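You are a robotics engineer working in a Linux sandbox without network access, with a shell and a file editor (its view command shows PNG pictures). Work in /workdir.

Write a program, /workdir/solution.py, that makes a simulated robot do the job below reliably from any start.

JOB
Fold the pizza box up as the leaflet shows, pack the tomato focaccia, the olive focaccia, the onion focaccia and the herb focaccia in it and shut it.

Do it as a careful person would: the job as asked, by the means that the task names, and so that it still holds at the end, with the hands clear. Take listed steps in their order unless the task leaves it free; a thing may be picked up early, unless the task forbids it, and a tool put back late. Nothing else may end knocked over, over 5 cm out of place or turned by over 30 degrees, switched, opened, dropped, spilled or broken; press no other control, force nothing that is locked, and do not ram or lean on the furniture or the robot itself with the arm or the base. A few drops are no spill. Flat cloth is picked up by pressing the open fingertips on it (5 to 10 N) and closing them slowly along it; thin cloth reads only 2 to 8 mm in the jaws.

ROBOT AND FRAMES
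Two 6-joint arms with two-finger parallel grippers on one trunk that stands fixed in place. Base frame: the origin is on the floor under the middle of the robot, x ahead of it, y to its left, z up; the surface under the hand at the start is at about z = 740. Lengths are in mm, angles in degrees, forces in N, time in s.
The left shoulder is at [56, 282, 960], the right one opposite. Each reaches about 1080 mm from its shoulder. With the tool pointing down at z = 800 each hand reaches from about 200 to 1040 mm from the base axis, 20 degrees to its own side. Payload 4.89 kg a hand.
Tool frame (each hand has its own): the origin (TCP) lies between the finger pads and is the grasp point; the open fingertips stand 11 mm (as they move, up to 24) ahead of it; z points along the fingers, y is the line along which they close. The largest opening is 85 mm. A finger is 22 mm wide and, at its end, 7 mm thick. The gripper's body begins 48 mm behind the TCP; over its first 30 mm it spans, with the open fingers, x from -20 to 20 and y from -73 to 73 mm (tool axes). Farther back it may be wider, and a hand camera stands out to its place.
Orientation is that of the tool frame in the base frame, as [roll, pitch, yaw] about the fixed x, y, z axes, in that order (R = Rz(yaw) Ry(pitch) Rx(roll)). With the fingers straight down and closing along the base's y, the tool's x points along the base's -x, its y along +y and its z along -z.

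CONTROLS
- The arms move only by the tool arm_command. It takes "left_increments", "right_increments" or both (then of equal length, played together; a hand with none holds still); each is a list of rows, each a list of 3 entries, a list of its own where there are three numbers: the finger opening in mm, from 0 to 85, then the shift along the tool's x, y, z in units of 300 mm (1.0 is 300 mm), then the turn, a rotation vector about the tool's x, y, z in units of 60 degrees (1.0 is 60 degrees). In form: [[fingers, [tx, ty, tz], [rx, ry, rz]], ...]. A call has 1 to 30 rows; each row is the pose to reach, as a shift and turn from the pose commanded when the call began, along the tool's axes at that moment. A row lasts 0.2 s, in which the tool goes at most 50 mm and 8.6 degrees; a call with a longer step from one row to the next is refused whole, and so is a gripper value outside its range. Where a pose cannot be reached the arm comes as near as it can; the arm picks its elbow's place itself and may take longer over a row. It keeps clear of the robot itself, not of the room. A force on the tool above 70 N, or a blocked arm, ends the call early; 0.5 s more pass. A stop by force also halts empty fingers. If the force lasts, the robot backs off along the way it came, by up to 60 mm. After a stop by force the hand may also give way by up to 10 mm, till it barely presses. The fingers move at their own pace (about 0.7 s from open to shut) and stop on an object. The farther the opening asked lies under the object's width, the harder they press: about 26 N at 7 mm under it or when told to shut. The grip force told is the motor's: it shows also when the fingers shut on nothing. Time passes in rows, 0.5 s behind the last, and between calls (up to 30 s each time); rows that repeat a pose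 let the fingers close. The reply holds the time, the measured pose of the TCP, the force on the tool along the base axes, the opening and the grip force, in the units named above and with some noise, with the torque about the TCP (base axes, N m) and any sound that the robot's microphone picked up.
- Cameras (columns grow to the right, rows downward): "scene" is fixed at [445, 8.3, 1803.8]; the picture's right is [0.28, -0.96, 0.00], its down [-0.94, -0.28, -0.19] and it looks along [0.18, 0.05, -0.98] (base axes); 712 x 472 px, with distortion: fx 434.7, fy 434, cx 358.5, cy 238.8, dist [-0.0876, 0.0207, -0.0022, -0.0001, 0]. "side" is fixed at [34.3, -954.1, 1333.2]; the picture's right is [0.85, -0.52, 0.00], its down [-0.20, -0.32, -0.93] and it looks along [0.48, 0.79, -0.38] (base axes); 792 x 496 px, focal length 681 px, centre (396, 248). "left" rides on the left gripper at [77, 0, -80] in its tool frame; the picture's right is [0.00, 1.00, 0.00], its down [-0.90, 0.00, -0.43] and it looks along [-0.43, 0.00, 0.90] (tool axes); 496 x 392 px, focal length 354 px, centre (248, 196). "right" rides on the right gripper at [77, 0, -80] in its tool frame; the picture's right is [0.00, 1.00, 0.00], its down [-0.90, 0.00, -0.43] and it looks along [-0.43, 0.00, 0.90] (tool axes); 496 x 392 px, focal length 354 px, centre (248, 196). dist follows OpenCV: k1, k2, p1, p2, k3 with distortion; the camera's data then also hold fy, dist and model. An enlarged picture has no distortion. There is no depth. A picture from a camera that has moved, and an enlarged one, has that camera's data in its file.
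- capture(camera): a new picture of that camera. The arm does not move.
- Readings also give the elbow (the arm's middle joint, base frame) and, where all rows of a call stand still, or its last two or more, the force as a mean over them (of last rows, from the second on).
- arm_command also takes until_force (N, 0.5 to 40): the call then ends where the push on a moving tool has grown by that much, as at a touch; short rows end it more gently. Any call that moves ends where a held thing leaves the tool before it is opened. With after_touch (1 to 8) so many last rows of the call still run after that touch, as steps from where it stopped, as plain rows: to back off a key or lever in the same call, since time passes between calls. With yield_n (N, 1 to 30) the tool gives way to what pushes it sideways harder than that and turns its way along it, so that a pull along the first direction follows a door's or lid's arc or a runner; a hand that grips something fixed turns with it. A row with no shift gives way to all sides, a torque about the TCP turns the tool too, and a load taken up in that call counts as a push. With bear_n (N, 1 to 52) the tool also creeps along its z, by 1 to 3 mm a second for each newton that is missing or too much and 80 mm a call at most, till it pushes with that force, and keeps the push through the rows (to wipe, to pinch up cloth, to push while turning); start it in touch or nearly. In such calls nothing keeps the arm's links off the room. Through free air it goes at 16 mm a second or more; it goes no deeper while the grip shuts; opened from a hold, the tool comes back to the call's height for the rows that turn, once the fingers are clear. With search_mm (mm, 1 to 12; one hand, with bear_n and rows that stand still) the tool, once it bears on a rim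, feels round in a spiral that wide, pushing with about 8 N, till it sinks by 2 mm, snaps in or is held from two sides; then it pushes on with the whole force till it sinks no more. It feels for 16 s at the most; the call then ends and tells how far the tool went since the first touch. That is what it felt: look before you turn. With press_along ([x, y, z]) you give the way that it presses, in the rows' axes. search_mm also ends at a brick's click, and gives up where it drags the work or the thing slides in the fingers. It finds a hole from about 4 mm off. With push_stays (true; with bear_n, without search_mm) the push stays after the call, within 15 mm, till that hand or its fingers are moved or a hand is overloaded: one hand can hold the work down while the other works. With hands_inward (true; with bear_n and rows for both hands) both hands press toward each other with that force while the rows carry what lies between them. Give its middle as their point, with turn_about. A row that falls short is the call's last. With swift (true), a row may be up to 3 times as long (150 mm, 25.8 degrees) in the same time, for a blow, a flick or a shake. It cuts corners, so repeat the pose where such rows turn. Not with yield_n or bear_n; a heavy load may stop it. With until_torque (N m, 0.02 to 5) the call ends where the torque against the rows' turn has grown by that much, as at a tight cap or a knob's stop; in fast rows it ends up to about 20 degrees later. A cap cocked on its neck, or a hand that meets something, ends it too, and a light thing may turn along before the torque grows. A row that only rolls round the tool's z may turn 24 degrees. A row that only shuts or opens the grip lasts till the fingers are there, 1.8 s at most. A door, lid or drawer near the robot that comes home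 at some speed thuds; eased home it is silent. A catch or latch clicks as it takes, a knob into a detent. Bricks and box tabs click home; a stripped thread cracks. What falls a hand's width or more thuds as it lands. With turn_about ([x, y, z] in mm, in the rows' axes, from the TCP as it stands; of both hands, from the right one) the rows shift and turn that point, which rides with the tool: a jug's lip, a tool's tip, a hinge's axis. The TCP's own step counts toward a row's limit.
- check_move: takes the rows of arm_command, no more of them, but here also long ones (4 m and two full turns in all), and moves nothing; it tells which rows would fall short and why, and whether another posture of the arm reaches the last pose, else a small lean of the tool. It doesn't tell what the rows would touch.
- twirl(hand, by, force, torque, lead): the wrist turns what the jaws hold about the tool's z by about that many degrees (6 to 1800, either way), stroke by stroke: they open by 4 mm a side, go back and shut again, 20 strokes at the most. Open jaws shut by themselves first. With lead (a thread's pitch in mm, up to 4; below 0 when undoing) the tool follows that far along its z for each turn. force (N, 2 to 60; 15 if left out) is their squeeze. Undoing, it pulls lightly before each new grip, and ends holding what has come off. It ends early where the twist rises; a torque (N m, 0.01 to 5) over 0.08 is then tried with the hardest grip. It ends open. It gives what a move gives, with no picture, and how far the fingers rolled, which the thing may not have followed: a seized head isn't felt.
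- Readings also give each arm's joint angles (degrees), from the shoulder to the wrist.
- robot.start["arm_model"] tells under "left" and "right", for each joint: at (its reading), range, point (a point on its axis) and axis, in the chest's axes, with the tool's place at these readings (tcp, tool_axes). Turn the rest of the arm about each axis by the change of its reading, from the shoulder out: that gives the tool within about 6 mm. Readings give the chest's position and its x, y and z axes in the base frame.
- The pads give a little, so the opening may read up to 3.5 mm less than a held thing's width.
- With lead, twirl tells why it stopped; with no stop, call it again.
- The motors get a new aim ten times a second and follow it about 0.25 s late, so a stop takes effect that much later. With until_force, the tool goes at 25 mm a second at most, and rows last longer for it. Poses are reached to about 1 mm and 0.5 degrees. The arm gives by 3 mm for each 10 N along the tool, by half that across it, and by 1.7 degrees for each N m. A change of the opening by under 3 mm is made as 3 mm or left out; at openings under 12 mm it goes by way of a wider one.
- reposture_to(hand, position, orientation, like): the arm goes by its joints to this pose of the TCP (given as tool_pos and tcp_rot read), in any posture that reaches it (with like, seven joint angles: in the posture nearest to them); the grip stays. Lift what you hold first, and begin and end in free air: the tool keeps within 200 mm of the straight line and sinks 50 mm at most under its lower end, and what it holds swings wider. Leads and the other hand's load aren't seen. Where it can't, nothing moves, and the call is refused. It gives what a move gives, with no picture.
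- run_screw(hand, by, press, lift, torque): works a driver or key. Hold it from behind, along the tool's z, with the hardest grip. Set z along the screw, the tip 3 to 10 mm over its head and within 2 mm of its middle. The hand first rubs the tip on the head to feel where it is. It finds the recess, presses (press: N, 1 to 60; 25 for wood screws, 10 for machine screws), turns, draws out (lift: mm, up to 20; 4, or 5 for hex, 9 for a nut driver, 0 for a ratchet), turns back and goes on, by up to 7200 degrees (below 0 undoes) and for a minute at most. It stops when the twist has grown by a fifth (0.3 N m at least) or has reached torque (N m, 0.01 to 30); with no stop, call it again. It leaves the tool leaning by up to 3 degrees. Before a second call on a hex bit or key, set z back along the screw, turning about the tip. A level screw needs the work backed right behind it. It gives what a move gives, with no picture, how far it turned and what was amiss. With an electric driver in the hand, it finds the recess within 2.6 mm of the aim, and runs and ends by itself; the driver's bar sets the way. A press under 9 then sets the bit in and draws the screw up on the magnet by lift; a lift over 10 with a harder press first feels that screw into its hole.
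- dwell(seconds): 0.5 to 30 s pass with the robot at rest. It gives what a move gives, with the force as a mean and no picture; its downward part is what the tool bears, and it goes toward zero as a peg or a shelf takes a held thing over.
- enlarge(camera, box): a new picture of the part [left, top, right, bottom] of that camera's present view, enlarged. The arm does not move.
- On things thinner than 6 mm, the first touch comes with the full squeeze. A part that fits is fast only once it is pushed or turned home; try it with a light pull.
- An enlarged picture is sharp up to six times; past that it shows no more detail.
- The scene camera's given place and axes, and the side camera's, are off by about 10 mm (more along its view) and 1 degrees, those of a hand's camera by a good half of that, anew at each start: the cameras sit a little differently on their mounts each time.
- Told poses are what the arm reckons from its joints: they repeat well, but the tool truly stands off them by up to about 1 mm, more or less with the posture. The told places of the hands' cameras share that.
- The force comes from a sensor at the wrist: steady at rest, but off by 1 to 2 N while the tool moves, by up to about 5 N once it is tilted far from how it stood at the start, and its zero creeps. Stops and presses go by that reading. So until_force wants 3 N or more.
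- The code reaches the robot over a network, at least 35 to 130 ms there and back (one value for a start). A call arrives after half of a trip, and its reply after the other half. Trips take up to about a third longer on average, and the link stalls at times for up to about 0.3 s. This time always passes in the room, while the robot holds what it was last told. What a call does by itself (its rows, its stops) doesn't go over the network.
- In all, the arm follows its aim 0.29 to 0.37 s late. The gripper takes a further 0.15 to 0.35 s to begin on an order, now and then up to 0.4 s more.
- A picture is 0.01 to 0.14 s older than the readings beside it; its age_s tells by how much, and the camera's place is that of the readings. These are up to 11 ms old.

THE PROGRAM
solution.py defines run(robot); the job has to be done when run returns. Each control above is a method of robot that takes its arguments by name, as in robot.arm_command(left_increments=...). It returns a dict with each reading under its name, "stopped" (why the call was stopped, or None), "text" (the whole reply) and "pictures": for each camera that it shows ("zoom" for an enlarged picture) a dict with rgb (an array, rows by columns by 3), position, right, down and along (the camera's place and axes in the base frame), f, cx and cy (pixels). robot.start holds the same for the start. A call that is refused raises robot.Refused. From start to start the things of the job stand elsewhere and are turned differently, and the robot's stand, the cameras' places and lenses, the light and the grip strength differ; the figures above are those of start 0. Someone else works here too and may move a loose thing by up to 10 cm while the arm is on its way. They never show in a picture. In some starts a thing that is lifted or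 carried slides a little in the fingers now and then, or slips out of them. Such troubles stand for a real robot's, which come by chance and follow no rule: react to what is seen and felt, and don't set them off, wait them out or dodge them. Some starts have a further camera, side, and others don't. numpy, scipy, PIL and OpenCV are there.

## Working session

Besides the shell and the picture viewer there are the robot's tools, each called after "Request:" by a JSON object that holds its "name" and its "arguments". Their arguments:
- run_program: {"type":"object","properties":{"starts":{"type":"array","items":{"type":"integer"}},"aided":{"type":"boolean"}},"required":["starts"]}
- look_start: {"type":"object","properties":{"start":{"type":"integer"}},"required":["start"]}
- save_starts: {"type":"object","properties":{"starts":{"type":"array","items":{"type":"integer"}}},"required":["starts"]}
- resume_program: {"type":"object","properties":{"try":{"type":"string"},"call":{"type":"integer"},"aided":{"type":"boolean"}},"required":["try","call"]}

Start 0 reads:
t: 0.0
left_tool_pos: [697.5, 267.6, 997.6]
left_tcp_rot: [180.0, 0.0, -180.0]
left_ft_force: [0.0, 0.0, 0.0]
left_ft_torque: [0.0, 0.0, 0.0]
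left_width: 85.2
left_gripper_force: 0.0
left_joint angles: [1.6, 23.0, 0.0, 83.6, 106.6, 90.0, 1.6]
left_elbow: [226.0, 407.9, 1351.0]
right_tool_pos: [614.9, -370.5, 1072.4]
right_tcp_rot: [-179.8, 0.0, -180.0]
right_ft_force: [0.0, 0.0, 0.0]
right_ft_torque: [0.0, 0.0, 0.0]
right_width: 85.2
right_gripper_force: 0.1
right_joint angles: [-8.7, 7.4, 0.0, 92.5, 99.9, 90.2, -8.7]
right_elbow: [115.0, -420.9, 1381.0]
chest position: [0.1, -0.0, 960.1]
chest axes: [[1.0, -0.0002, 0.0], [0.0002, 1.0, 0.0], [0.0, 0.0, 1.0]]
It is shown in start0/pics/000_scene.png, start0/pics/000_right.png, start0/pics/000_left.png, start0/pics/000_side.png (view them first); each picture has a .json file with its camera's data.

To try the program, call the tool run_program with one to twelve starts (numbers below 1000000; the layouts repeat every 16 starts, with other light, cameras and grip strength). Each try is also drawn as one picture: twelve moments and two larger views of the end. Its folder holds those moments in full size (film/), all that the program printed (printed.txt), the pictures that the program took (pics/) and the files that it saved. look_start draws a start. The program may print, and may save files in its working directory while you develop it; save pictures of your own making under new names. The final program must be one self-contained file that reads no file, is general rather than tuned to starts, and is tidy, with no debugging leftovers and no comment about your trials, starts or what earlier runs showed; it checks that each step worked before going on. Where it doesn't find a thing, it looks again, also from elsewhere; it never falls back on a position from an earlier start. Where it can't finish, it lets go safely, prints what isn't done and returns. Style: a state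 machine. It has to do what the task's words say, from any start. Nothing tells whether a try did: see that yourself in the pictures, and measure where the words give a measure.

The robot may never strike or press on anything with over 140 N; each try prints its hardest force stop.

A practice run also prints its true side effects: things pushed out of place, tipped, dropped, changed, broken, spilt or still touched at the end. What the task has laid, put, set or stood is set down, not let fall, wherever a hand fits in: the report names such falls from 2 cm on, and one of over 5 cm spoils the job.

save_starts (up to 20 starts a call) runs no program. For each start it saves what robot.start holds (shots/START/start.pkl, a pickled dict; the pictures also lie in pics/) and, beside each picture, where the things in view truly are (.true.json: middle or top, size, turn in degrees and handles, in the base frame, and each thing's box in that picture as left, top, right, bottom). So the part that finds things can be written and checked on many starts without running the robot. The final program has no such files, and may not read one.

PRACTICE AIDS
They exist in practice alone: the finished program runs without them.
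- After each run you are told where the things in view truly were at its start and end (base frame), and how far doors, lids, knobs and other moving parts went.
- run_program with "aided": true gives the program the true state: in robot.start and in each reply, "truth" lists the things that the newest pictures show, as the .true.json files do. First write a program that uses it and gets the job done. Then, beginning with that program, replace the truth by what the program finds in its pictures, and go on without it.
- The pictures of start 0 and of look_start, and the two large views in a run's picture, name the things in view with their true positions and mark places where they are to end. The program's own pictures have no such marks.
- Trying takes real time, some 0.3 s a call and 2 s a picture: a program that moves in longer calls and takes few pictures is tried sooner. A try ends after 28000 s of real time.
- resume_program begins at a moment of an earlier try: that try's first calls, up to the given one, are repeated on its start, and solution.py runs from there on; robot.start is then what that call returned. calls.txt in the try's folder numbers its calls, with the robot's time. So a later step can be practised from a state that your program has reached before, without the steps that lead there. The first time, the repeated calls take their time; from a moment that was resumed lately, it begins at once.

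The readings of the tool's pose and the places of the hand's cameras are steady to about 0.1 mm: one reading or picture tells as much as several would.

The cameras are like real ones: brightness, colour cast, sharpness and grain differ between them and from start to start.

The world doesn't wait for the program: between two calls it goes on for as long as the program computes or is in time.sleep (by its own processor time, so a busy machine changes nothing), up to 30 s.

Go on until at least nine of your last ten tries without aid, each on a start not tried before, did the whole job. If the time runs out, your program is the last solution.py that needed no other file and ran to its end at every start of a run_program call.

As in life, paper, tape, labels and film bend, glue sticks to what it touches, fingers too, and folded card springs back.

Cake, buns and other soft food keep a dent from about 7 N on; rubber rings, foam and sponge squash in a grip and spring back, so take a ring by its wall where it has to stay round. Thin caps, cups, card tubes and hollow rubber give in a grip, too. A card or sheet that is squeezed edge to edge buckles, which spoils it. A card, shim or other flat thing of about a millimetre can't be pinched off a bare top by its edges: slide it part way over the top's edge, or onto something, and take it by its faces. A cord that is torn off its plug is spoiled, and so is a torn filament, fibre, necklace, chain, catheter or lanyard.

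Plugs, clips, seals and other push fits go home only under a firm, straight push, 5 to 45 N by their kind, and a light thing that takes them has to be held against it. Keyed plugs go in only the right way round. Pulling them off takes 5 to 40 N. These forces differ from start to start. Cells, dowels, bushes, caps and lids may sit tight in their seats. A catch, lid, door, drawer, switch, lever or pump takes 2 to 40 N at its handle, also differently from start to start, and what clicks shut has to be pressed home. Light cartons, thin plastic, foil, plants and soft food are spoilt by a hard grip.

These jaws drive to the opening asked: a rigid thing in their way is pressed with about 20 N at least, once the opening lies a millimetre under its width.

```bash
cd /workdir; ls -laR . | head -50; cat start0/pics/*.json; nproc; python3 --version
```

```text
.:
total 16
drwxr-xr-x  4 agent agent 4096 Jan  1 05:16 .
drwxr-xr-x 22 root  root  4096 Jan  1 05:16 ..
drwxr-xr-x  2 agent agent 4096 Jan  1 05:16 pics
drwxr-xr-x  3 agent agent 4096 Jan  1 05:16 start0

./pics:
total 8
drwxr-xr-x 2 agent agent 4096 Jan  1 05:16 .
drwxr-xr-x 4 agent agent 4096 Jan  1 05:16 ..

./start0:
total 12
drwxr-xr-x 3 agent agent 4096 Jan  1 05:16 .
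drwxr-xr-x 4 agent agent 4096 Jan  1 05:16 ..
drwxr-xr-x 2 agent agent 4096 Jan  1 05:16 pics

./start0/pics:
total 1752
drwxr-xr-x 2 agent agent   4096 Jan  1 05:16 .
drwxr-xr-x 3 agent agent   4096 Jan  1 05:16 ..
-rw-r--r-- 1 agent agent    194 Jan  1  1970 000_left.json
-rw-r--r-- 1 agent agent 274890 Jan  1  1970 000_left.png
-rw-r--r-- 1 agent agent    195 Jan  1  1970 000_right.json
-rw-r--r-- 1 agent agent 289219 Jan  1  1970 000_right.png
-rw-r--r-- 1 agent agent    273 Jan  1  1970 000_scene.json
-rw-r--r-- 1 agent agent 564798 Jan  1  1970 000_scene.png
-rw-r--r-- 1 agent agent    196 Jan  1  1970 000_side.json
-rw-r--r-- 1 agent agent 632476 Jan  1  1970 000_side.png
{"position": [620.8, 268.0, 1077.0], "right": [-0.0004, 1.0, -0.001], "down": [0.9029, 0.0009, 0.4298], "along": [0.4298, -0.0007, -0.9029], "f": 354.1, "cx": 248.0, "cy": 196.0, "age_s": 0.051}{"position": [538.6, -370.6, 1151.6], "right": [0.0003, 1.0, -0.0035], "down": [0.9027, 0.0012, 0.4304], "along": [0.4304, -0.0032, -0.9027], "f": 354.1, "cx": 248.0, "cy": 196.0, "age_s": 0.054}{"position": [445.0, 8.3, 1803.8], "right": [0.2807, -0.9598, 0.0], "down": [-0.9418, -0.2754, -0.1928], "along": [0.185, 0.0541, -0.9812], "f": 434.7, "cx": 358.5, "cy": 238.8, "fy": 434.0, "dist": [-0.0876, 0.0207, -0.0022, -0.0001, 0], "model": "radial", "age_s": 0.035}{"position": [34.3, -954.1, 1333.2], "right": [0.8518, -0.5239, 0.0], "down": [-0.1984, -0.3225, -0.9255], "along": [0.4849, 0.7884, -0.3787], "f": 681.4, "cx": 396.0, "cy": 248.0, "age_s": 0.025}2
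Python 3.13.15
```

View /workdir/start0/pics/000_scene.png

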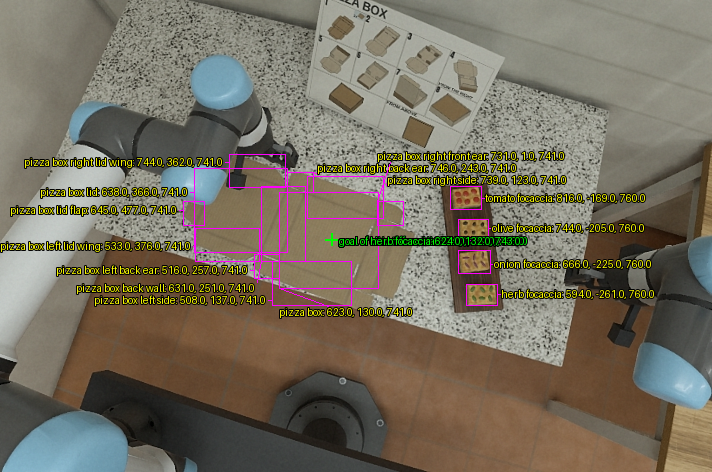

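View /workdir/start0/pics/000_side.png

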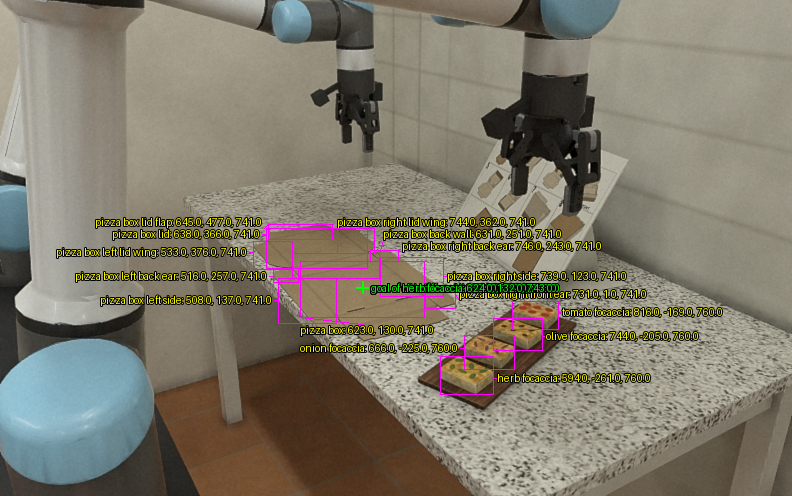

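View /workdir/start0/pics/000_left.png

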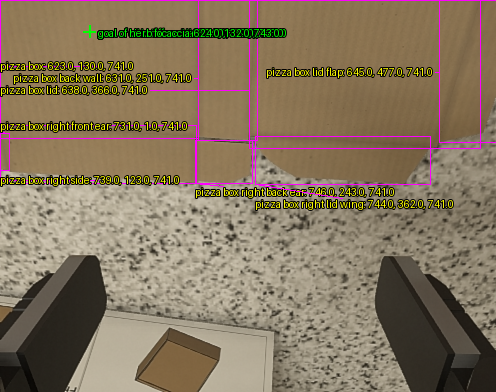

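View /workdir/start0/pics/000_right.png

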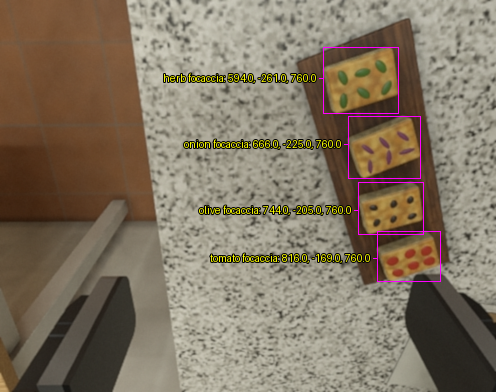

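Request:
{"name": "save_starts", "arguments": {"starts": [0,1,2,3,4,5,6,7,8,9,10,11,12,13,14,15]}}

```text
shots/0: start.pkl, pics/000_scene.true.json, pics/000_right.true.json, pics/000_left.true.json, pics/000_side.true.json
shots/1: start.pkl, pics/000_scene.true.json, pics/000_right.true.json, pics/000_left.true.json, pics/000_side.true.json
shots/2: start.pkl, pics/000_scene.true.json, pics/000_right.true.json, pics/000_left.true.json, pics/000_side.true.json
shots/3: start.pkl, pics/000_scene.true.json, pics/000_right.true.json, pics/000_left.true.json, pics/000_side.true.json
shots/4: start.pkl, pics/000_scene.true.json, pics/000_right.true.json, pics/000_left.true.json, pics/000_side.true.json
shots/5: start.pkl, pics/000_scene.true.json, pics/000_right.true.json, pics/000_left.true.json, pics/000_side.true.json
shots/6: start.pkl, pics/000_scene.true.json, pics/000_right.true.json, pics/000_left.true.json, pics/000_side.true.json
shots/7: start.pkl, pics/000_scene.true.json, pics/000_right.true.json, pics/000_left.true.json, pics/000_side.true.json
shots/8: start.pkl, pics/000_scene.true.json, pics/000_right.true.json, pics/000_left.true.json, pics/000_side.true.json
shots/9: start.pkl, pics/000_scene.true.json, pics/000_right.true.json, pics/000_left.true.json, pics/000_side.true.json
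shots/10: start.pkl, pics/000_scene.true.json, pics/000_right.true.json, pics/000_left.true.json, pics/000_side.true.json
shots/11: start.pkl, pics/000_scene.true.json, pics/000_right.true.json, pics/000_left.true.json, pics/000_side.true.json
shots/12: start.pkl, pics/000_scene.true.json, pics/000_right.true.json, pics/000_left.true.json, pics/000_side.true.json
shots/13: start.pkl, pics/000_scene.true.json, pics/000_right.true.json, pics/000_left.true.json, pics/000_side.true.json
shots/14: start.pkl, pics/000_scene.true.json, pics/000_right.true.json, pics/000_left.true.json, pics/000_side.true.json
shots/15: start.pkl, pics/000_scene.true.json, pics/000_right.true.json, pics/000_left.true.json, pics/000_side.true.json
```

```bash
cd /workdir; cat > solution.py <<'EOF'
from PIL import Image
def run(robot):
    print(robot.start.keys())
    print(robot.start['text'])
    print(robot.start.get('arm_model'))
    print(robot.start.get('truth'))
    for i,b in enumerate([[300,0,510,160],[310,0,420,80],[400,10,510,100],[300,40,410,120],[390,70,500,160],[170,140,420,320]]):
        r=robot.enlarge(camera='scene',box=b)
        print(r['text'])
        Image.fromarray(r['pictures']['zoom']['rgb']).save(f'zoom{i}.png')
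EOF
```

```text
(no output)
```

Request:
{"name": "run_program", "arguments": {"starts": [0], "aided": true}}

```text
start 0: the program ran to its end; ended at 2 s after 6 calls; force stops 0; side effects: none; picture: runs/002_start0/film.png
truly, at the start (base frame, mm): pizza box middle [623.0, 130.0, 741.0], turned -4.0 degrees; tomato focaccia middle [816.0, -169.0, 760.0], turned 113.0 degrees; pizza box inside top [624.0, 132.0, 743.0], turned -4.0 degrees; olive focaccia middle [744.0, -205.0, 760.0], turned 107.0 degrees; onion focaccia middle [666.0, -225.0, 760.0], turned 113.0 degrees; herb focaccia middle [594.0, -261.0, 760.0], turned 107.0 degrees; pizza box right back ear middle [746.0, 243.0, 741.0], turned to 0.0 degrees (shut 90.0, open 0.0); pizza box back wall middle [631.0, 251.0, 741.0], turned to -0.0 degrees (shut 90.0, open 0.0); pizza box right lid wing middle [744.0, 362.0, 741.0], turned to 0.0 degrees (shut 90.0, open 0.0); pizza box lid middle [638.0, 366.0, 741.0], turned to 0.0 degrees (shut 90.0, open 0.0); pizza box right side middle [739.0, 123.0, 741.0], turned to 0.0 degrees (shut 90.0, open 0.0); pizza box left back ear middle [516.0, 257.0, 741.0], turned to 0.0 degrees (shut 90.0, open 0.0); pizza box left lid wing middle [533.0, 376.0, 741.0], turned to 0.0 degrees (shut 90.0, open 0.0); pizza box lid flap middle [645.0, 477.0, 741.0], turned to 0.0 degrees (shut 90.0, open 0.0); pizza box left side middle [508.0, 137.0, 741.0], turned to 0.0 degrees (shut 90.0, open 0.0); pizza box right front ear middle [731.0, 1.0, 741.0], turned to -0.0 degrees (shut 90.0, open 0.0)
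truly, at the end (base frame, mm): pizza box middle [623.0, 130.0, 741.0], turned -4.0 degrees; tomato focaccia middle [816.0, -169.0, 760.0], turned 113.0 degrees; pizza box inside top [624.0, 132.0, 743.0], turned -4.0 degrees; olive focaccia middle [744.0, -205.0, 760.0], turned 107.0 degrees; onion focaccia middle [666.0, -225.0, 760.0], turned 113.0 degrees; herb focaccia middle [594.0, -261.0, 760.0], turned 107.0 degrees; pizza box right back ear middle [746.0, 243.0, 741.0], turned to 0.0 degrees (shut 90.0, open 0.0); pizza box back wall middle [631.0, 251.0, 741.0], turned to -0.0 degrees (shut 90.0, open 0.0); pizza box right lid wing middle [744.0, 362.0, 741.0], turned to 0.0 degrees (shut 90.0, open 0.0); pizza box lid middle [638.0, 366.0, 741.0], turned to 0.0 degrees (shut 90.0, open 0.0); pizza box right side middle [739.0, 123.0, 741.0], turned to 0.0 degrees (shut 90.0, open 0.0); pizza box left back ear middle [516.0, 257.0, 741.0], turned to 0.0 degrees (shut 90.0, open 0.0); pizza box left lid wing middle [533.0, 376.0, 741.0], turned to 0.0 degrees (shut 90.0, open 0.0); pizza box lid flap middle [645.0, 477.0, 741.0], turned to 0.0 degrees (shut 90.0, open 0.0); pizza box left side middle [508.0, 137.0, 741.0], turned to 0.0 degrees (shut 90.0, open 0.0); pizza box right front ear middle [731.0, 1.0, 741.0], turned to -0.0 degrees (shut 90.0, open 0.0)
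truly, parts that move: pizza box right back ear turns from 90 (shut) to 0 (open) degrees: 0 at the start, 0 to 0 on the way, 0 at the end; pizza box back wall turns from 90 (shut) to 0 (open) degrees: -0 at the start, -0 to -0 on the way, -0 at the end; pizza box right lid wing turns from 90 (shut) to 0 (open) degrees: 0 at the start, 0 to 0 on the way, 0 at the end; pizza box lid turns from 90 (shut) to 0 (open) degrees: 0 at the start, 0 to 0 on the way, 0 at the end; pizza box right side turns from 90 (shut) to 0 (open) degrees: 0 at the start, 0 to 0 on the way, 0 at the end; pizza box left back ear turns from 90 (shut) to 0 (open) degrees: 0 at the start, 0 to 0 on the way, 0 at the end; pizza box left lid wing turns from 90 (shut) to 0 (open) degrees: 0 at the start, 0 to 0 on the way, 0 at the end; pizza box lid flap turns from 90 (shut) to 0 (open) degrees: 0 at the start, 0 to 0 on the way, 0 at the end
': 0, 'foot_top_z': [750.0, 771.0]}, {'name': 'herb focaccia', 'centre': [594.0, -261.0, 760.0], 'size': [68.0, 48.0, 21.0], 'yaw': 107.0, 'tilt': 0, 'foot_top_z': [750.0, 771.0]}, {'name': 'pizza box right back ear', 'centre': [746.0, 243.0, 741.0], 'handles': [[743.0, 263.0, 741.0]], 'moves': 'turns', 'axis': [1.0, -0.06, 0.0], 'pivot': [745.0, 216.0, 741.0], 'now': 0.0, 'shut_open': [90.0, 0.0]}, {'name': 'pizza box back wall', 'centre': [631.0, 251.0, 741.0], 'moves': 'turns', 'axis': [1.0, -0.06, 0.0], 'pivot': [630.0, 226.0, 741.0], 'now': -0.0, 'shut_open': [90.0, 0.0]}, {'name': 'pizza box right lid wing', 'centre': [744.0, 362.0, 741.0], 'handles': [[758.0, 372.0, 741.0]], 'moves': 'turns', 'axis': [-0.06, -1.0, 0.0], 'pivot': [725.0, 360.0, 741.0], 'now': 0.0, 'shut_open': [90.0, 0.0]}, {'name': 'pizza box lid', 'centre': [638.0, 366.0, 741.0], 'moves':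 'turns', 'axis': [1.0, -0.06, 0.0], 'pivot': [633.0, 274.0, 741.0], 'now': 0.0, 'shut_open': [90.0, 0.0]}, {'name': 'pizza box right side', 'centre': [739.0, 123.0, 741.0], 'moves': 'turns', 'axis': [-0.06, -1.0, 0.0], 'pivot': [715.0, 124.0, 741.0], 'now': 0.0, 'shut_open': [90.0, 0.0]}, {'name': 'pizza box left back ear', 'centre': [516.0, 257.0, 741.0], 'handles': [[527.0, 277.0, 741.0]], 'moves': 'turns', 'axis': [1.0, -0.06, 0.0], 'pivot': [513.0, 230.0, 741.0], 'now': 0.0, 'shut_open': [90.0, 0.0]}, {'name': 'pizza box left lid wing', 'centre': [533.0, 376.0, 741.0], 'handles': [[520.0, 387.0, 741.0]], 'moves': 'turns', 'axis': [0.06, 1.0, 0.0], 'pivot': [552.0, 371.0, 741.0], 'now': 0.0, 'shut_open': [90.0, 0.0]}, {'name': 'pizza box lid flap', 'centre': [645.0, 477.0, 741.0], 'handles': [[646.0, 489.0, 741.0]], 'moves': 'turns', 'axis': [1.0, -0.06, 0.0], 'pivot': [644.0, 457.0, 741.0], 'now': 0.0, 'shut_open': [90.0, 0.0]}, {'name': 'pizza box left side', 'centre': [508.0, 137.0, 741.0], 'moves': 'turns', 'axis': [0.06, 1.0, 0.0], 'pivot': [532.0, 136.0, 741.0], 'now': 0.0, 'shut_open': [90.0, 0.0]}, {'name': 'pizza box right front ear', 'centre': [731.0, 1.0, 741.0], 'handles': [[725.0, -22.0, 741.0]], 'moves': 'turns', 'axis': [-1.0, 0.06, 0.0], 'pivot': [734.0, 30.0, 741.0], 'now': -0.0, 'shut_open': [90.0, 0.0]}]
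2.83 times; it has an f, cx and cy of its own
5.62 times; it has an f, cx and cy of its own
4.94 times; it has an f, cx and cy of its own
5.73 times; it has an f, cx and cy of its own
5.09 times; it has an f, cx and cy of its own
2.58 times; it has an f, cx and cy of its own
```

```bash
cd /workdir; ls -R runs | head -50; cat runs/002_start0/printed.txt; cat shots/0/pics/000_scene.true.json
```

```text
runs:
002_start0

runs/002_start0:
calls.txt
film
film.png
pics
printed.txt
solution.py
zoom0.png
zoom1.png
zoom2.png
zoom3.png
zoom4.png
zoom5.png

runs/002_start0/film:
00_0s.png
01_0s.png
02_0s.png
03_0s.png
04_0s.png
05_0s.png
06_2s.png
07_2s.png
08_2s.png
09_2s.png
10_2s.png
11_2s.png

runs/002_start0/pics:
000_left.json
000_left.png
000_right.json
000_right.png
000_scene.json
000_scene.png
000_side.json
000_side.png
001_zoom.json
001_zoom.png
002_zoom.json
002_zoom.png
003_zoom.json
003_zoom.png
004_zoom.json
004_zoom.png
005_zoom.json
005_zoom.png
dict_keys(['stopped', 'text', 't', 'left_tool_pos', 'left_tcp_rot', 'left_ft_force', 'left_ft_torque', 'left_width', 'left_gripper_force', 'left_joint angles', 'left_elbow', 'right_tool_pos', 'right_tcp_rot', 'right_ft_force', 'right_ft_torque', 'right_width', 'right_gripper_force', 'right_joint angles', 'right_elbow', 'chest position', 'chest axes', 'truth', 'pictures', 'arm_model'])
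t: 0.0
left_tool_pos: [697.5, 267.6, 997.6]
left_tcp_rot: [180.0, 0.0, -180.0]
left_ft_force: [0.0, 0.0, 0.0]
left_ft_torque: [0.0, 0.0, 0.0]
left_width: 85.2
left_gripper_force: 0.0
left_joint angles: [1.6, 23.0, 0.0, 83.6, 106.6, 90.0, 1.6]
left_elbow: [226.0, 407.9, 1351.0]
right_tool_pos: [614.9, -370.5, 1072.4]
right_tcp_rot: [-179.8, 0.0, -180.0]
right_ft_force: [0.0, 0.0, 0.0]
right_ft_torque: [0.0, 0.0, 0.0]
right_width: 85.2
right_gripper_force: 0.1
right_joint angles: [-8.7, 7.4, 0.0, 92.5, 99.9, 90.2, -8.7]
right_elbow: [115.0, -420.9, 1381.0]
chest position: [0.1, -0.0, 960.1]
chest axes: [[1.0, -0.0002, 0.0], [0.0002, 1.0, 0.0], [0.0, 0.0, 1.0]]
{'left': {'at': [1.62, 22.97, 0.0, 83.6, 106.57, 89.98, 1.62], 'range': [[-170.0, 170.0], [-95.0, 112.0], [0.0, 0.0], [2.0, 164.0], [-66.0, 273.0], [-170.0, 170.0], [-175.0, 175.0]], 'point': [[60.0, 420.0, 0.0], [56.1, 282.1, 0.0], [56.1, 282.1, 0.0], [225.6, 408.3, 391.3], [601.2, 397.7, 279.5], [597.6, 270.7, 279.5], [697.5, 267.8, 179.5]], 'axis': [[0.0, 0.0, -1.0], [0.0283, 0.9996, 0.0], [0.0, 0.0, 0.0], [0.0283, 0.9996, 0.0], [-0.0283, -0.9996, 0.0], [0.9996, -0.0283, 0.0], [0.0, 0.0003, 1.0]], 'slides': [False, False, False, False, False, False, False], 'tcp': [697.5, 267.8, 37.4], 'tool_axes': [[-1.0, 0.0001, 0.0], [0.0001, 1.0, -0.0003], [0.0, -0.0003, -1.0]]}, 'right': {'at': [-8.73, 7.42, 0.0, 92.45, 99.93, 90.16, -8.69], 'range': [[-170.0, 170.0], [-95.0, 112.0], [0.0, 0.0], [2.0, 164.0], [-66.0, 273.0], [-170.0, 170.0], [-175.0, 175.0]], 'point': [[60.0, -420.0, 0.0], [80.9, -283.6, 0.0], [80.9, -283.6, 0.0], [115.3, -421.4, 421.4], [497.1, -480.0, 354.2], [516.3, -354.5, 354.2], [615.2, -369.9, 254.3]], 'axis': [[0.0, 0.0, 1.0], [0.1517, 0.9884, 0.0], [0.0, 0.0, 0.0], [0.1517, 0.9884, 0.0], [-0.1517, -0.9884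, 0.0], [-0.9884, 0.1517, -0.001], [0.0005, -0.0028, -1.0]], 'slides': [False, False, False, False, False, False, False], 'tcp': [615.3, -370.3, 112.3], 'tool_axes': [[-1.0, 0.0006, -0.0005], [0.0006, 1.0, -0.0028], [0.0005, -0.0028, -1.0]]}}
[{'name': 'pizza box', 'centre': [623.0, 130.0, 741.0], 'size': [183.0, 193.0, 3.0], 'yaw': -4.0, 'tilt': 0, 'foot_top_z': [740.0, 743.0]}, {'name': 'tomato focaccia', 'centre': [816.0, -169.0, 760.0], 'size': [68.0, 48.0, 21.0], 'yaw': 113.0, 'tilt': 0, 'foot_top_z': [750.0, 771.0]}, {'name': 'pizza box inside', 'top': [624.0, 132.0, 743.0], 'size': [156.0, 156.0], 'yaw': -4.0}, {'name': 'olive focaccia', 'centre': [744.0, -205.0, 760.0], 'size': [68.0, 48.0, 21.0], 'yaw': 107.0, 'tilt': 0, 'foot_top_z': [750.0, 771.0]}, {'name': 'onion focaccia', 'centre': [666.0, -225.0, 760.0], 'size': [68.0, 48.0, 21.0], 'yaw': 113.0, 'tilt': 0, 'foot_top_z': [750.0, 771.0]}, {'name': 'herb focaccia', 'centre': [594.0, -261.0, 760.0], 'size': [68.0, 48.0, 21.0], 'yaw': 107.0, 'tilt': 0, 'foot_top_z': [750.0, 771.0]}, {'name': 'pizza box right back ear', 'centre': [746.0, 243.0, 741.0], 'handles': [[743.0, 263.0, 741.0]], 'moves': 'turns', 'axis': [1.0, -0.06, 0.0], 'pivot': [745.0, 216.0, 741.0], 'now': 0.0, 'shut_open': [90.0, 0.0]}, {'name': 'pizza box back wall', 'centre': [631.0, 251.0, 741.0], 'moves': 'turns', 'axis': [1.0, -0.06, 0.0], 'pivot': [630.0, 226.0, 741.0], 'now': -0.0, 'shut_open': [90.0, 0.0]}, {'name': 'pizza box right lid wing', 'centre': [744.0, 362.0, 741.0], 'handles': [[758.0, 372.0, 741.0]], 'moves': 'turns', 'axis': [-0.06, -1.0, 0.0], 'pivot': [725.0, 360.0, 741.0], 'now': 0.0, 'shut_open': [90.0, 0.0]}, {'name': 'pizza box lid', 'centre': [638.0, 366.0, 741.0], 'moves': 'turns', 'axis': [1.0, -0.06, 0.0], 'pivot': [633.0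, 274.0, 741.0], 'now': 0.0, 'shut_open': [90.0, 0.0]}, {'name': 'pizza box right side', 'centre': [739.0, 123.0, 741.0], 'moves': 'turns', 'axis': [-0.06, -1.0, 0.0], 'pivot': [715.0, 124.0, 741.0], 'now': 0.0, 'shut_open': [90.0, 0.0]}, {'name': 'pizza box left back ear', 'centre': [516.0, 257.0, 741.0], 'handles': [[527.0, 277.0, 741.0]], 'moves': 'turns', 'axis': [1.0, -0.06, 0.0], 'pivot': [513.0, 230.0, 741.0], 'now': 0.0, 'shut_open': [90.0, 0.0]}, {'name': 'pizza box left lid wing', 'centre': [533.0, 376.0, 741.0], 'handles': [[520.0, 387.0, 741.0]], 'moves': 'turns', 'axis': [0.06, 1.0, 0.0], 'pivot': [552.0, 371.0, 741.0], 'now': 0.0, 'shut_open': [90.0, 0.0]}, {'name': 'pizza box lid flap', 'centre': [645.0, 477.0, 741.0], 'handles': [[646.0, 489.0, 741.0]], 'moves': 'turns', 'axis': [1.0, -0.06, 0.0], 'pivot': [644.0, 457.0, 741.0], 'now': 0.0, 'shut_open': [90.0, 0.0]}, {'name': 'pizza box left side', 'centre': [508.0, 137.0, 741.0], 'moves': 'turns', 'axis': [0.06, 1.0, 0.0], 'pivot': [532.0, 136.0, 741.0], 'now': 0.0, 'shut_open': [90.0, 0.0]}, {'name': 'pizza box right front ear', 'centre': [731.0, 1.0, 741.0], 'handles': [[725.0, -22.0, 741.0]], 'moves': 'turns', 'axis': [-1.0, 0.06, 0.0], 'pivot': [734.0, 30.0, 741.0], 'now': -0.0, 'shut_open': [90.0, 0.0]}]
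2.83 times; it has an f, cx and cy of its own
5.62 times; it has an f, cx and cy of its own
4.94 times; it has an f, cx and cy of its own
5.73 times; it has an f, cx and cy of its own
5.09 times; it has an f, cx and cy of its own
2.58 times; it has an f, cx and cy of its own
{"time_s": 0.0, "things": [{"name": "pizza box", "centre": [623.0, 130.0, 741.0], "size": [183.0, 193.0, 3.0], "yaw": -4.0, "tilt": 0, "foot_top_z": [740.0, 743.0], "box": [279, 192, 378, 288]}, {"name": "tomato focaccia", "centre": [816.0, -169.0, 760.0], "size": [68.0, 48.0, 21.0], "yaw": 113.0, "tilt": 0, "foot_top_z": [750.0, 771.0], "box": [450, 186, 481, 209]}, {"name": "pizza box inside", "top": [624.0, 132.0, 743.0], "size": [156.0, 156.0], "yaw": -4.0}, {"name": "olive focaccia", "centre": [744.0, -205.0, 760.0], "size": [68.0, 48.0, 21.0], "yaw": 107.0, "tilt": 0, "foot_top_z": [750.0, 771.0], "box": [458, 219, 488, 240]}, {"name": "onion focaccia", "centre": [666.0, -225.0, 760.0], "size": [68.0, 48.0, 21.0], "yaw": 113.0, "tilt": 0, "foot_top_z": [750.0, 771.0], "box": [458, 250, 490, 273]}, {"name": "herb focaccia", "centre": [594.0, -261.0, 760.0], "size": [68.0, 48.0, 21.0], "yaw": 107.0, "tilt": 0, "foot_top_z": [750.0, 771.0], "box": [466, 284, 497, 305]}, {"name": "pizza box right back ear", "centre": [746.0, 243.0, 741.0], "handles": [[743.0, 263.0, 741.0]], "moves": "turns", "axis": [1.0, -0.06, 0.0], "pivot": [745.0, 216.0, 741.0], "now": 0.0, "shut_open": [90.0, 0.0], "box": [287, 172, 313, 192]}, {"name": "pizza box back wall", "centre": [631.0, 251.0, 741.0], "moves": "turns", "axis": [1.0, -0.06, 0.0], "pivot": [630.0, 226.0, 741.0], "now": -0.0, "shut_open": [90.0, 0.0], "box": [261, 186, 305, 261]}, {"name": "pizza box right lid wing", "centre": [744.0, 362.0, 741.0], "handles":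 [[758.0, 372.0, 741.0]], "moves": "turns", "axis": [-0.06, -1.0, 0.0], "pivot": [725.0, 360.0, 741.0], "now": 0.0, "shut_open": [90.0, 0.0], "box": [229, 154, 285, 187]}, {"name": "pizza box lid", "centre": [638.0, 366.0, 741.0], "moves": "turns", "axis": [1.0, -0.06, 0.0], "pivot": [633.0, 274.0, 741.0], "now": 0.0, "shut_open": [90.0, 0.0], "box": [194, 168, 287, 252]}, {"name": "pizza box right side", "centre": [739.0, 123.0, 741.0], "moves": "turns", "axis": [-0.06, -1.0, 0.0], "pivot": [715.0, 124.0, 741.0], "now": 0.0, "shut_open": [90.0, 0.0], "box": [307, 176, 383, 218]}, {"name": "pizza box left back ear", "centre": [516.0, 257.0, 741.0], "handles": [[527.0, 277.0, 741.0]], "moves": "turns", "axis": [1.0, -0.06, 0.0], "pivot": [513.0, 230.0, 741.0], "now": 0.0, "shut_open": [90.0, 0.0], "box": [254, 254, 279, 278]}, {"name": "pizza box left lid wing", "centre": [533.0, 376.0, 741.0], "handles": [[520.0, 387.0, 741.0]], "moves": "turns", "axis": [0.06, 1.0, 0.0], "pivot": [552.0, 371.0, 741.0], "now": 0.0, "shut_open": [90.0, 0.0], "box": [195, 228, 259, 261]}, {"name": "pizza box lid flap", "centre": [645.0, 477.0, 741.0], "handles": [[646.0, 489.0, 741.0]], "moves": "turns", "axis": [1.0, -0.06, 0.0], "pivot": [644.0, 457.0, 741.0], "now": 0.0, "shut_open": [90.0, 0.0], "box": [183, 201, 204, 225]}, {"name": "pizza box left side", "centre": [508.0, 137.0, 741.0], "moves": "turns", "axis": [0.06, 1.0, 0.0], "pivot": [532.0, 136.0, 741.0], "now": 0.0, "shut_open": [90.0, 0.0], "box": [272, 261, 351, 305]}, {"name": "pizza box right front ear", "centre": [731.0, 1.0, 741.0], "handles": [[725.0, -22.0, 741.0]], "moves": "turns", "axis": [-1.0, 0.06, 0.0], "pivot": [734.0, 30.0, 741.0], "now": -0.0, "shut_open": [90.0, 0.0], "box": [377, 201, 403, 225]}]}
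```

View /workdir/runs/002_start0/zoom0.png

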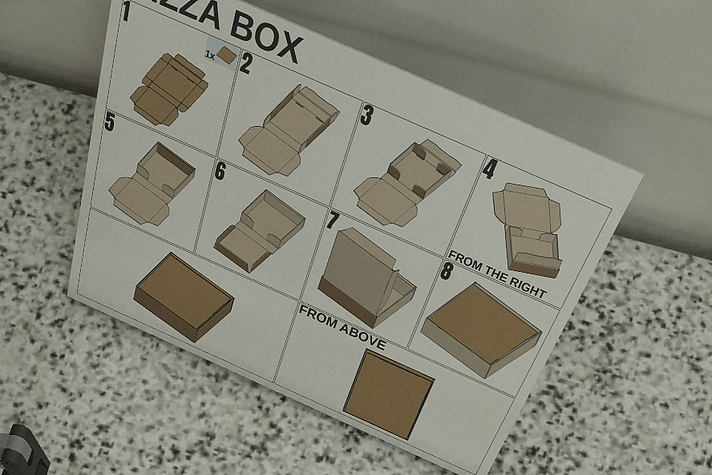

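View /workdir/runs/002_start0/zoom5.png

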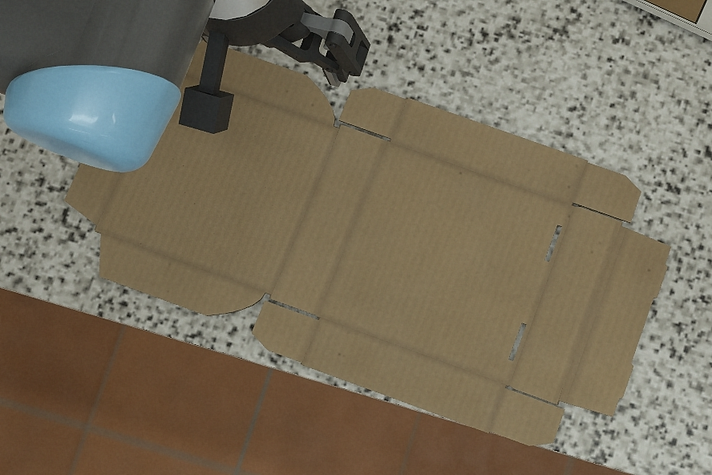

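```bash
cd /workdir; mkdir -p tmp; cat > tmp/mont.py <<'EOF'
import sys
from PIL import Image
def mont(files,cols,out,scale=1.0):
    ims=[Image.open(f).convert('RGB') for f in files]
    w=int(max(i.width for i in ims)*scale);h=int(max(i.height for i in ims)*scale)
    rows=(len(ims)+cols-1)//cols
    M=Image.new('RGB',(w*cols,h*rows))
    for k,i in enumerate(ims):
        M.paste(i.resize((int(i.width*scale),int(i.height*scale)),Image.LANCZOS),((k%cols)*w,(k//cols)*h))
    M.save(out)
if __name__=='__main__':
    mont(sys.argv[4:],int(sys.argv[1]),sys.argv[3],float(sys.argv[2]))
EOF
python3 tmp/mont.py 3 0.9 tmp/m1.png shots/{0,1,2,3,4,5,6,7,8}/pics/000_scene.png
python3 tmp/mont.py 3 0.9 tmp/m2.png shots/{9,10,11,12,13,14,15}/pics/000_scene.png
python3 tmp/mont.py 2 1.0 tmp/m3.png runs/002_start0/zoom{1,2,3,4}.png
python3 - <<'EOF'
import json,pickle,numpy as np
for s in range(16):
    d=pickle.load(open(f'shots/{s}/start.pkl','rb'))
    T={}
    for c in d['pictures']:
        for t in json.load(open(f'shots/{s}/pics/000_{c}.true.json'))['things']: T[t['name']]=t
    b=T['pizza box']
    print(s,b['centre'],b['size'],b['yaw'],T['pizza box inside']['size'],'L',d['left_tool_pos'],'R',d['right_tool_pos'],d['chest position'],d['pictures']['scene']['position'])
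    print('     ',[(n.split()[0],t['centre'],t['size'],t['yaw']) for n,t in T.items() if 'foc' in n])
    print('     ',[n for n in T if 'foc' not in n and 'pizza box' not in n], len(T))
EOF
```

```text
0 [623.0, 130.0, 741.0] [183.0, 193.0, 3.0] -4.0 [156.0, 156.0] L [697.5, 267.6, 997.6] R [614.9, -370.5, 1072.4] [0.1, -0.0, 960.1] [ 445.     8.3 1803.8]
      [('tomato', [816.0, -169.0, 760.0], [68.0, 48.0, 21.0], 113.0), ('olive', [744.0, -205.0, 760.0], [68.0, 48.0, 21.0], 107.0), ('onion', [666.0, -225.0, 760.0], [68.0, 48.0, 21.0], 113.0), ('herb', [594.0, -261.0, 760.0], [68.0, 48.0, 21.0], 107.0)]
      [] 16
1 [621.0, 51.0, 741.0] [183.0, 193.0, 3.0] 12.0 [156.0, 156.0] L [698.5, 221.3, 984.3] R [506.0, -348.6, 1062.6] [-0.0, 0.0, 960.0] [ 381.5   36.4 1837.7]
      [('tomato', [831.0, -122.0, 760.0], [68.0, 48.0, 21.0], -161.0), ('olive', [860.0, -196.0, 760.0], [68.0, 48.0, 21.0], -167.0), ('onion', [874.0, -276.0, 760.0], [68.0, 48.0, 21.0], -161.0), ('herb', [903.0, -351.0, 760.0], [68.0, 48.0, 21.0], -167.0)]
      ['leaflet'] 16
2 [837.0, 134.0, 741.0] [183.0, 193.0, 3.0] 15.0 [156.0, 156.0] L [676.3, 166.3, 991.7] R [601.0, -382.6, 995.5] [0.1, -0.0, 960.1] [ 903.4  101.3 1850. ]
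      [('tomato', [765.0, -355.0, 760.0], [68.0, 48.0, 21.0], -25.0), ('olive', [795.0, -280.0, 760.0], [68.0, 48.0, 21.0], -31.0), ('onion', [840.0, -214.0, 760.0], [68.0, 48.0, 21.0], -25.0), ('herb', [871.0, -139.0, 760.0], [68.0, 48.0, 21.0], -31.0), ('focaccia', [818.0, -247.0, 745.0], [120.0, 320.0, 10.0], -28.0)]
      [] 16
3 [750.0, 148.0, 741.0] [183.0, 193.0, 3.0] 5.0 [156.0, 156.0] L [545.1, 131.8, 1027.1] R [559.2, -395.4, 1074.2] [-0.1, -0.0, 959.9] [ 591.7   72.9 1862.7]
      [('tomato', [744.0, -224.0, 760.0], [68.0, 48.0, 21.0], -89.0), ('olive', [824.0, -218.0, 760.0], [68.0, 48.0, 21.0], -95.0), ('onion', [904.0, -229.0, 760.0], [68.0, 48.0, 21.0], -89.0), ('herb', [984.0, -223.0, 760.0], [68.0, 48.0, 21.0], -95.0)]
      [] 16
4 [764.0, 229.0, 741.0] [183.0, 193.0, 3.0] 1.0 [156.0, 156.0] L [517.6, 216.5, 979.1] R [551.9, -292.5, 1015.2] [0.1, -0.1, 959.9] [ 535.   138.6 1851.6]
      [('tomato', [983.0, -279.0, 760.0], [68.0, 48.0, 21.0], 46.0), ('olive', [923.0, -226.0, 760.0], [68.0, 48.0, 21.0], 40.0), ('onion', [874.0, -161.0, 760.0], [68.0, 48.0, 21.0], 46.0), ('herb', [814.0, -108.0, 760.0], [68.0, 48.0, 21.0], 40.0)]
      [] 16
5 [792.0, 42.0, 741.0] [183.0, 193.0, 3.0] -5.0 [156.0, 156.0] L [554.5, 82.5, 1070.5] R [607.3, -392.8, 995.3] [-0.0, 0.1, 960.1] [ 949.9  -73.8 1805. ]
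      [('tomato', [918.0, -383.0, 760.0], [68.0, 48.0, 21.0], -30.0), ('olive', [954.0, -311.0, 760.0], [68.0, 48.0, 21.0], -36.0), ('onion', [1004.0, -248.0, 760.0], [68.0, 48.0, 21.0], -30.0), ('herb', [1040.0, -177.0, 760.0], [68.0, 48.0, 21.0], -36.0)]
      [] 14
6 [627.0, 121.0, 741.0] [183.0, 193.0, 3.0] -3.0 [156.0, 156.0] L [534.7, 168.2, 1000.4] R [363.6, -659.5, 977.3] [-0.2, 0.1, 959.8] [ 418.4 -313.1 1946.1]
      [('tomato', [767.0, -153.0, 760.0], [68.0, 48.0, 21.0], -168.0), ('olive', [787.0, -231.0, 760.0], [68.0, 48.0, 21.0], -174.0), ('onion', [792.0, -311.0, 760.0], [68.0, 48.0, 21.0], -168.0), ('herb', [812.0, -389.0, 760.0], [68.0, 48.0, 21.0], -174.0)]
      [] 16
7 [773.0, 162.0, 741.0] [183.0, 193.0, 3.0] -11.0 [156.0, 156.0] L [550.8, 104.4, 1019.0] R [607.5, -313.7, 1059.5] [0.0, -0.1, 960.0] [ 579.3 -183.7 1860.3]
      [('tomato', [780.0, -275.0, 760.0], [68.0, 48.0, 21.0], -117.0), ('olive', [853.0, -308.0, 760.0], [68.0, 48.0, 21.0], -123.0), ('onion', [918.0, -355.0, 760.0], [68.0, 48.0, 21.0], -117.0), ('herb', [991.0, -389.0, 760.0], [68.0, 48.0, 21.0], -123.0), ('focaccia', [885.0, -332.0, 745.0], [120.0, 320.0, 10.0], -120.0)]
      [] 16
8 [797.0, -2.0, 741.0] [183.0, 193.0, 3.0] -12.0 [156.0, 156.0] L [554.4, 79.1, 996.1] R [562.9, -459.9, 1073.7] [-0.1, 0.3, 960.1] [ 616.1 -155.2 1815.9]
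      [('tomato', [930.0, -487.0, 760.0], [68.0, 48.0, 21.0], 18.0), ('olive', [902.0, -411.0, 760.0], [68.0, 48.0, 21.0], 12.0), ('onion', [889.0, -332.0, 760.0], [68.0, 48.0, 21.0], 18.0), ('herb', [861.0, -257.0, 760.0], [68.0, 48.0, 21.0], 12.0)]
      [] 16
9 [741.0, 265.0, 741.0] [183.0, 193.0, 3.0] -7.0 [156.0, 156.0] L [618.3, 192.6, 1054.7] R [547.4, -375.6, 994.6] [-0.1, -0.0, 960.1] [ 886.4  431.9 1847.8]
      [('tomato', [837.0, -354.0, 760.0], [68.0, 48.0, 21.0], 35.0), ('olive', [788.0, -290.0, 760.0], [68.0, 48.0, 21.0], 29.0), ('onion', [753.0, -218.0, 760.0], [68.0, 48.0, 21.0], 35.0), ('herb', [704.0, -154.0, 760.0], [68.0, 48.0, 21.0], 29.0), ('focaccia', [770.0, -254.0, 745.0], [120.0, 320.0, 10.0], 32.0)]
      [] 16
10 [800.0, 233.0, 741.0] [183.0, 193.0, 3.0] 7.0 [156.0, 156.0] L [513.6, 224.9, 1022.4] R [590.6, -325.0, 1016.4] [0.2, 0.2, 960.0] [ 475.1  233.5 1868. ]
      [('tomato', [999.0, -326.0, 760.0], [68.0, 48.0, 21.0], 13.0), ('olive', [978.0, -249.0, 760.0], [68.0, 48.0, 21.0], 7.0), ('onion', [973.0, -169.0, 760.0], [68.0, 48.0, 21.0], 13.0), ('herb', [951.0, -91.0, 760.0], [68.0, 48.0, 21.0], 7.0)]
      [] 14
11 [822.0, 68.0, 741.0] [183.0, 193.0, 3.0] 14.0 [156.0, 156.0] L [525.2, 196.7, 1001.6] R [503.9, -354.9, 1028.3] [-0.1, -0.0, 960.1] [ 869.3   37.2 1845. ]
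      [('tomato', [964.0, -252.0, 760.0], [68.0, 48.0, 21.0], 84.0), ('olive', [884.0, -247.0, 760.0], [68.0, 48.0, 21.0], 78.0), ('onion', [806.0, -226.0, 760.0], [68.0, 48.0, 21.0], 84.0), ('herb', [726.0, -221.0, 760.0], [68.0, 48.0, 21.0], 78.0)]
      [] 14
12 [752.0, 133.0, 741.0] [183.0, 193.0, 3.0] -4.0 [156.0, 156.0] L [597.2, 156.5, 994.7] R [590.4, -485.5, 1012.0] [0.3, -0.1, 960.0] [ 819.8 -126.7 1896.3]
      [('tomato', [800.0, -509.0, 760.0], [68.0, 48.0, 21.0], -2.0), ('olive', [799.0, -429.0, 760.0], [68.0, 48.0, 21.0], -8.0), ('onion', [814.0, -350.0, 760.0], [68.0, 48.0, 21.0], -2.0), ('herb', [814.0, -270.0, 760.0], [68.0, 48.0, 21.0], -8.0), ('focaccia', [807.0, -390.0, 745.0], [120.0, 320.0, 10.0], -5.0)]
      [] 16
13 [802.0, 164.0, 741.0] [183.0, 193.0, 3.0] 0.0 [156.0, 156.0] L [527.1, 190.6, 1011.4] R [550.8, -338.0, 1068.8] [0.0, 0.1, 960.0] [ 495.9  274.7 1803.1]
      [('tomato', [747.0, -171.0, 760.0], [68.0, 48.0, 21.0], -96.0), ('olive', [827.0, -175.0, 760.0], [68.0, 48.0, 21.0], -102.0), ('onion', [905.0, -196.0, 760.0], [68.0, 48.0, 21.0], -96.0), ('herb', [985.0, -200.0, 760.0], [68.0, 48.0, 21.0], -102.0)]
      [] 15
14 [823.0, 194.0, 741.0] [183.0, 193.0, 3.0] 16.0 [156.0, 156.0] L [546.3, 125.0, 1073.8] R [668.0, -455.1, 1026.0] [-0.0, 0.2, 960.0] [ 701.  -122.5 1894.3]
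      [('tomato', [895.0, -360.0, 760.0], [68.0, 48.0, 21.0], 21.0), ('olive', [863.0, -286.0, 760.0], [68.0, 48.0, 21.0], 15.0), ('onion', [846.0, -208.0, 760.0], [68.0, 48.0, 21.0], 21.0), ('herb', [814.0, -134.0, 760.0], [68.0, 48.0, 21.0], 15.0), ('focaccia', [854.0, -247.0, 745.0], [120.0, 320.0, 10.0], 18.0)]
      [] 11
15 [835.0, 98.0, 741.0] [183.0, 193.0, 3.0] -2.0 [156.0, 156.0] L [651.6, 249.9, 1023.7] R [671.5, -375.9, 1074.9] [0.1, -0.1, 959.8] [ 996.5 -120.2 1819.8]
      [('tomato', [944.0, -401.0, 760.0], [68.0, 48.0, 21.0], 6.0), ('olive', [932.0, -322.0, 760.0], [68.0, 48.0, 21.0], 0.0), ('onion', [936.0, -242.0, 760.0], [68.0, 48.0, 21.0], 6.0), ('herb', [925.0, -162.0, 760.0], [68.0, 48.0, 21.0], 0.0)]
      [] 16
```

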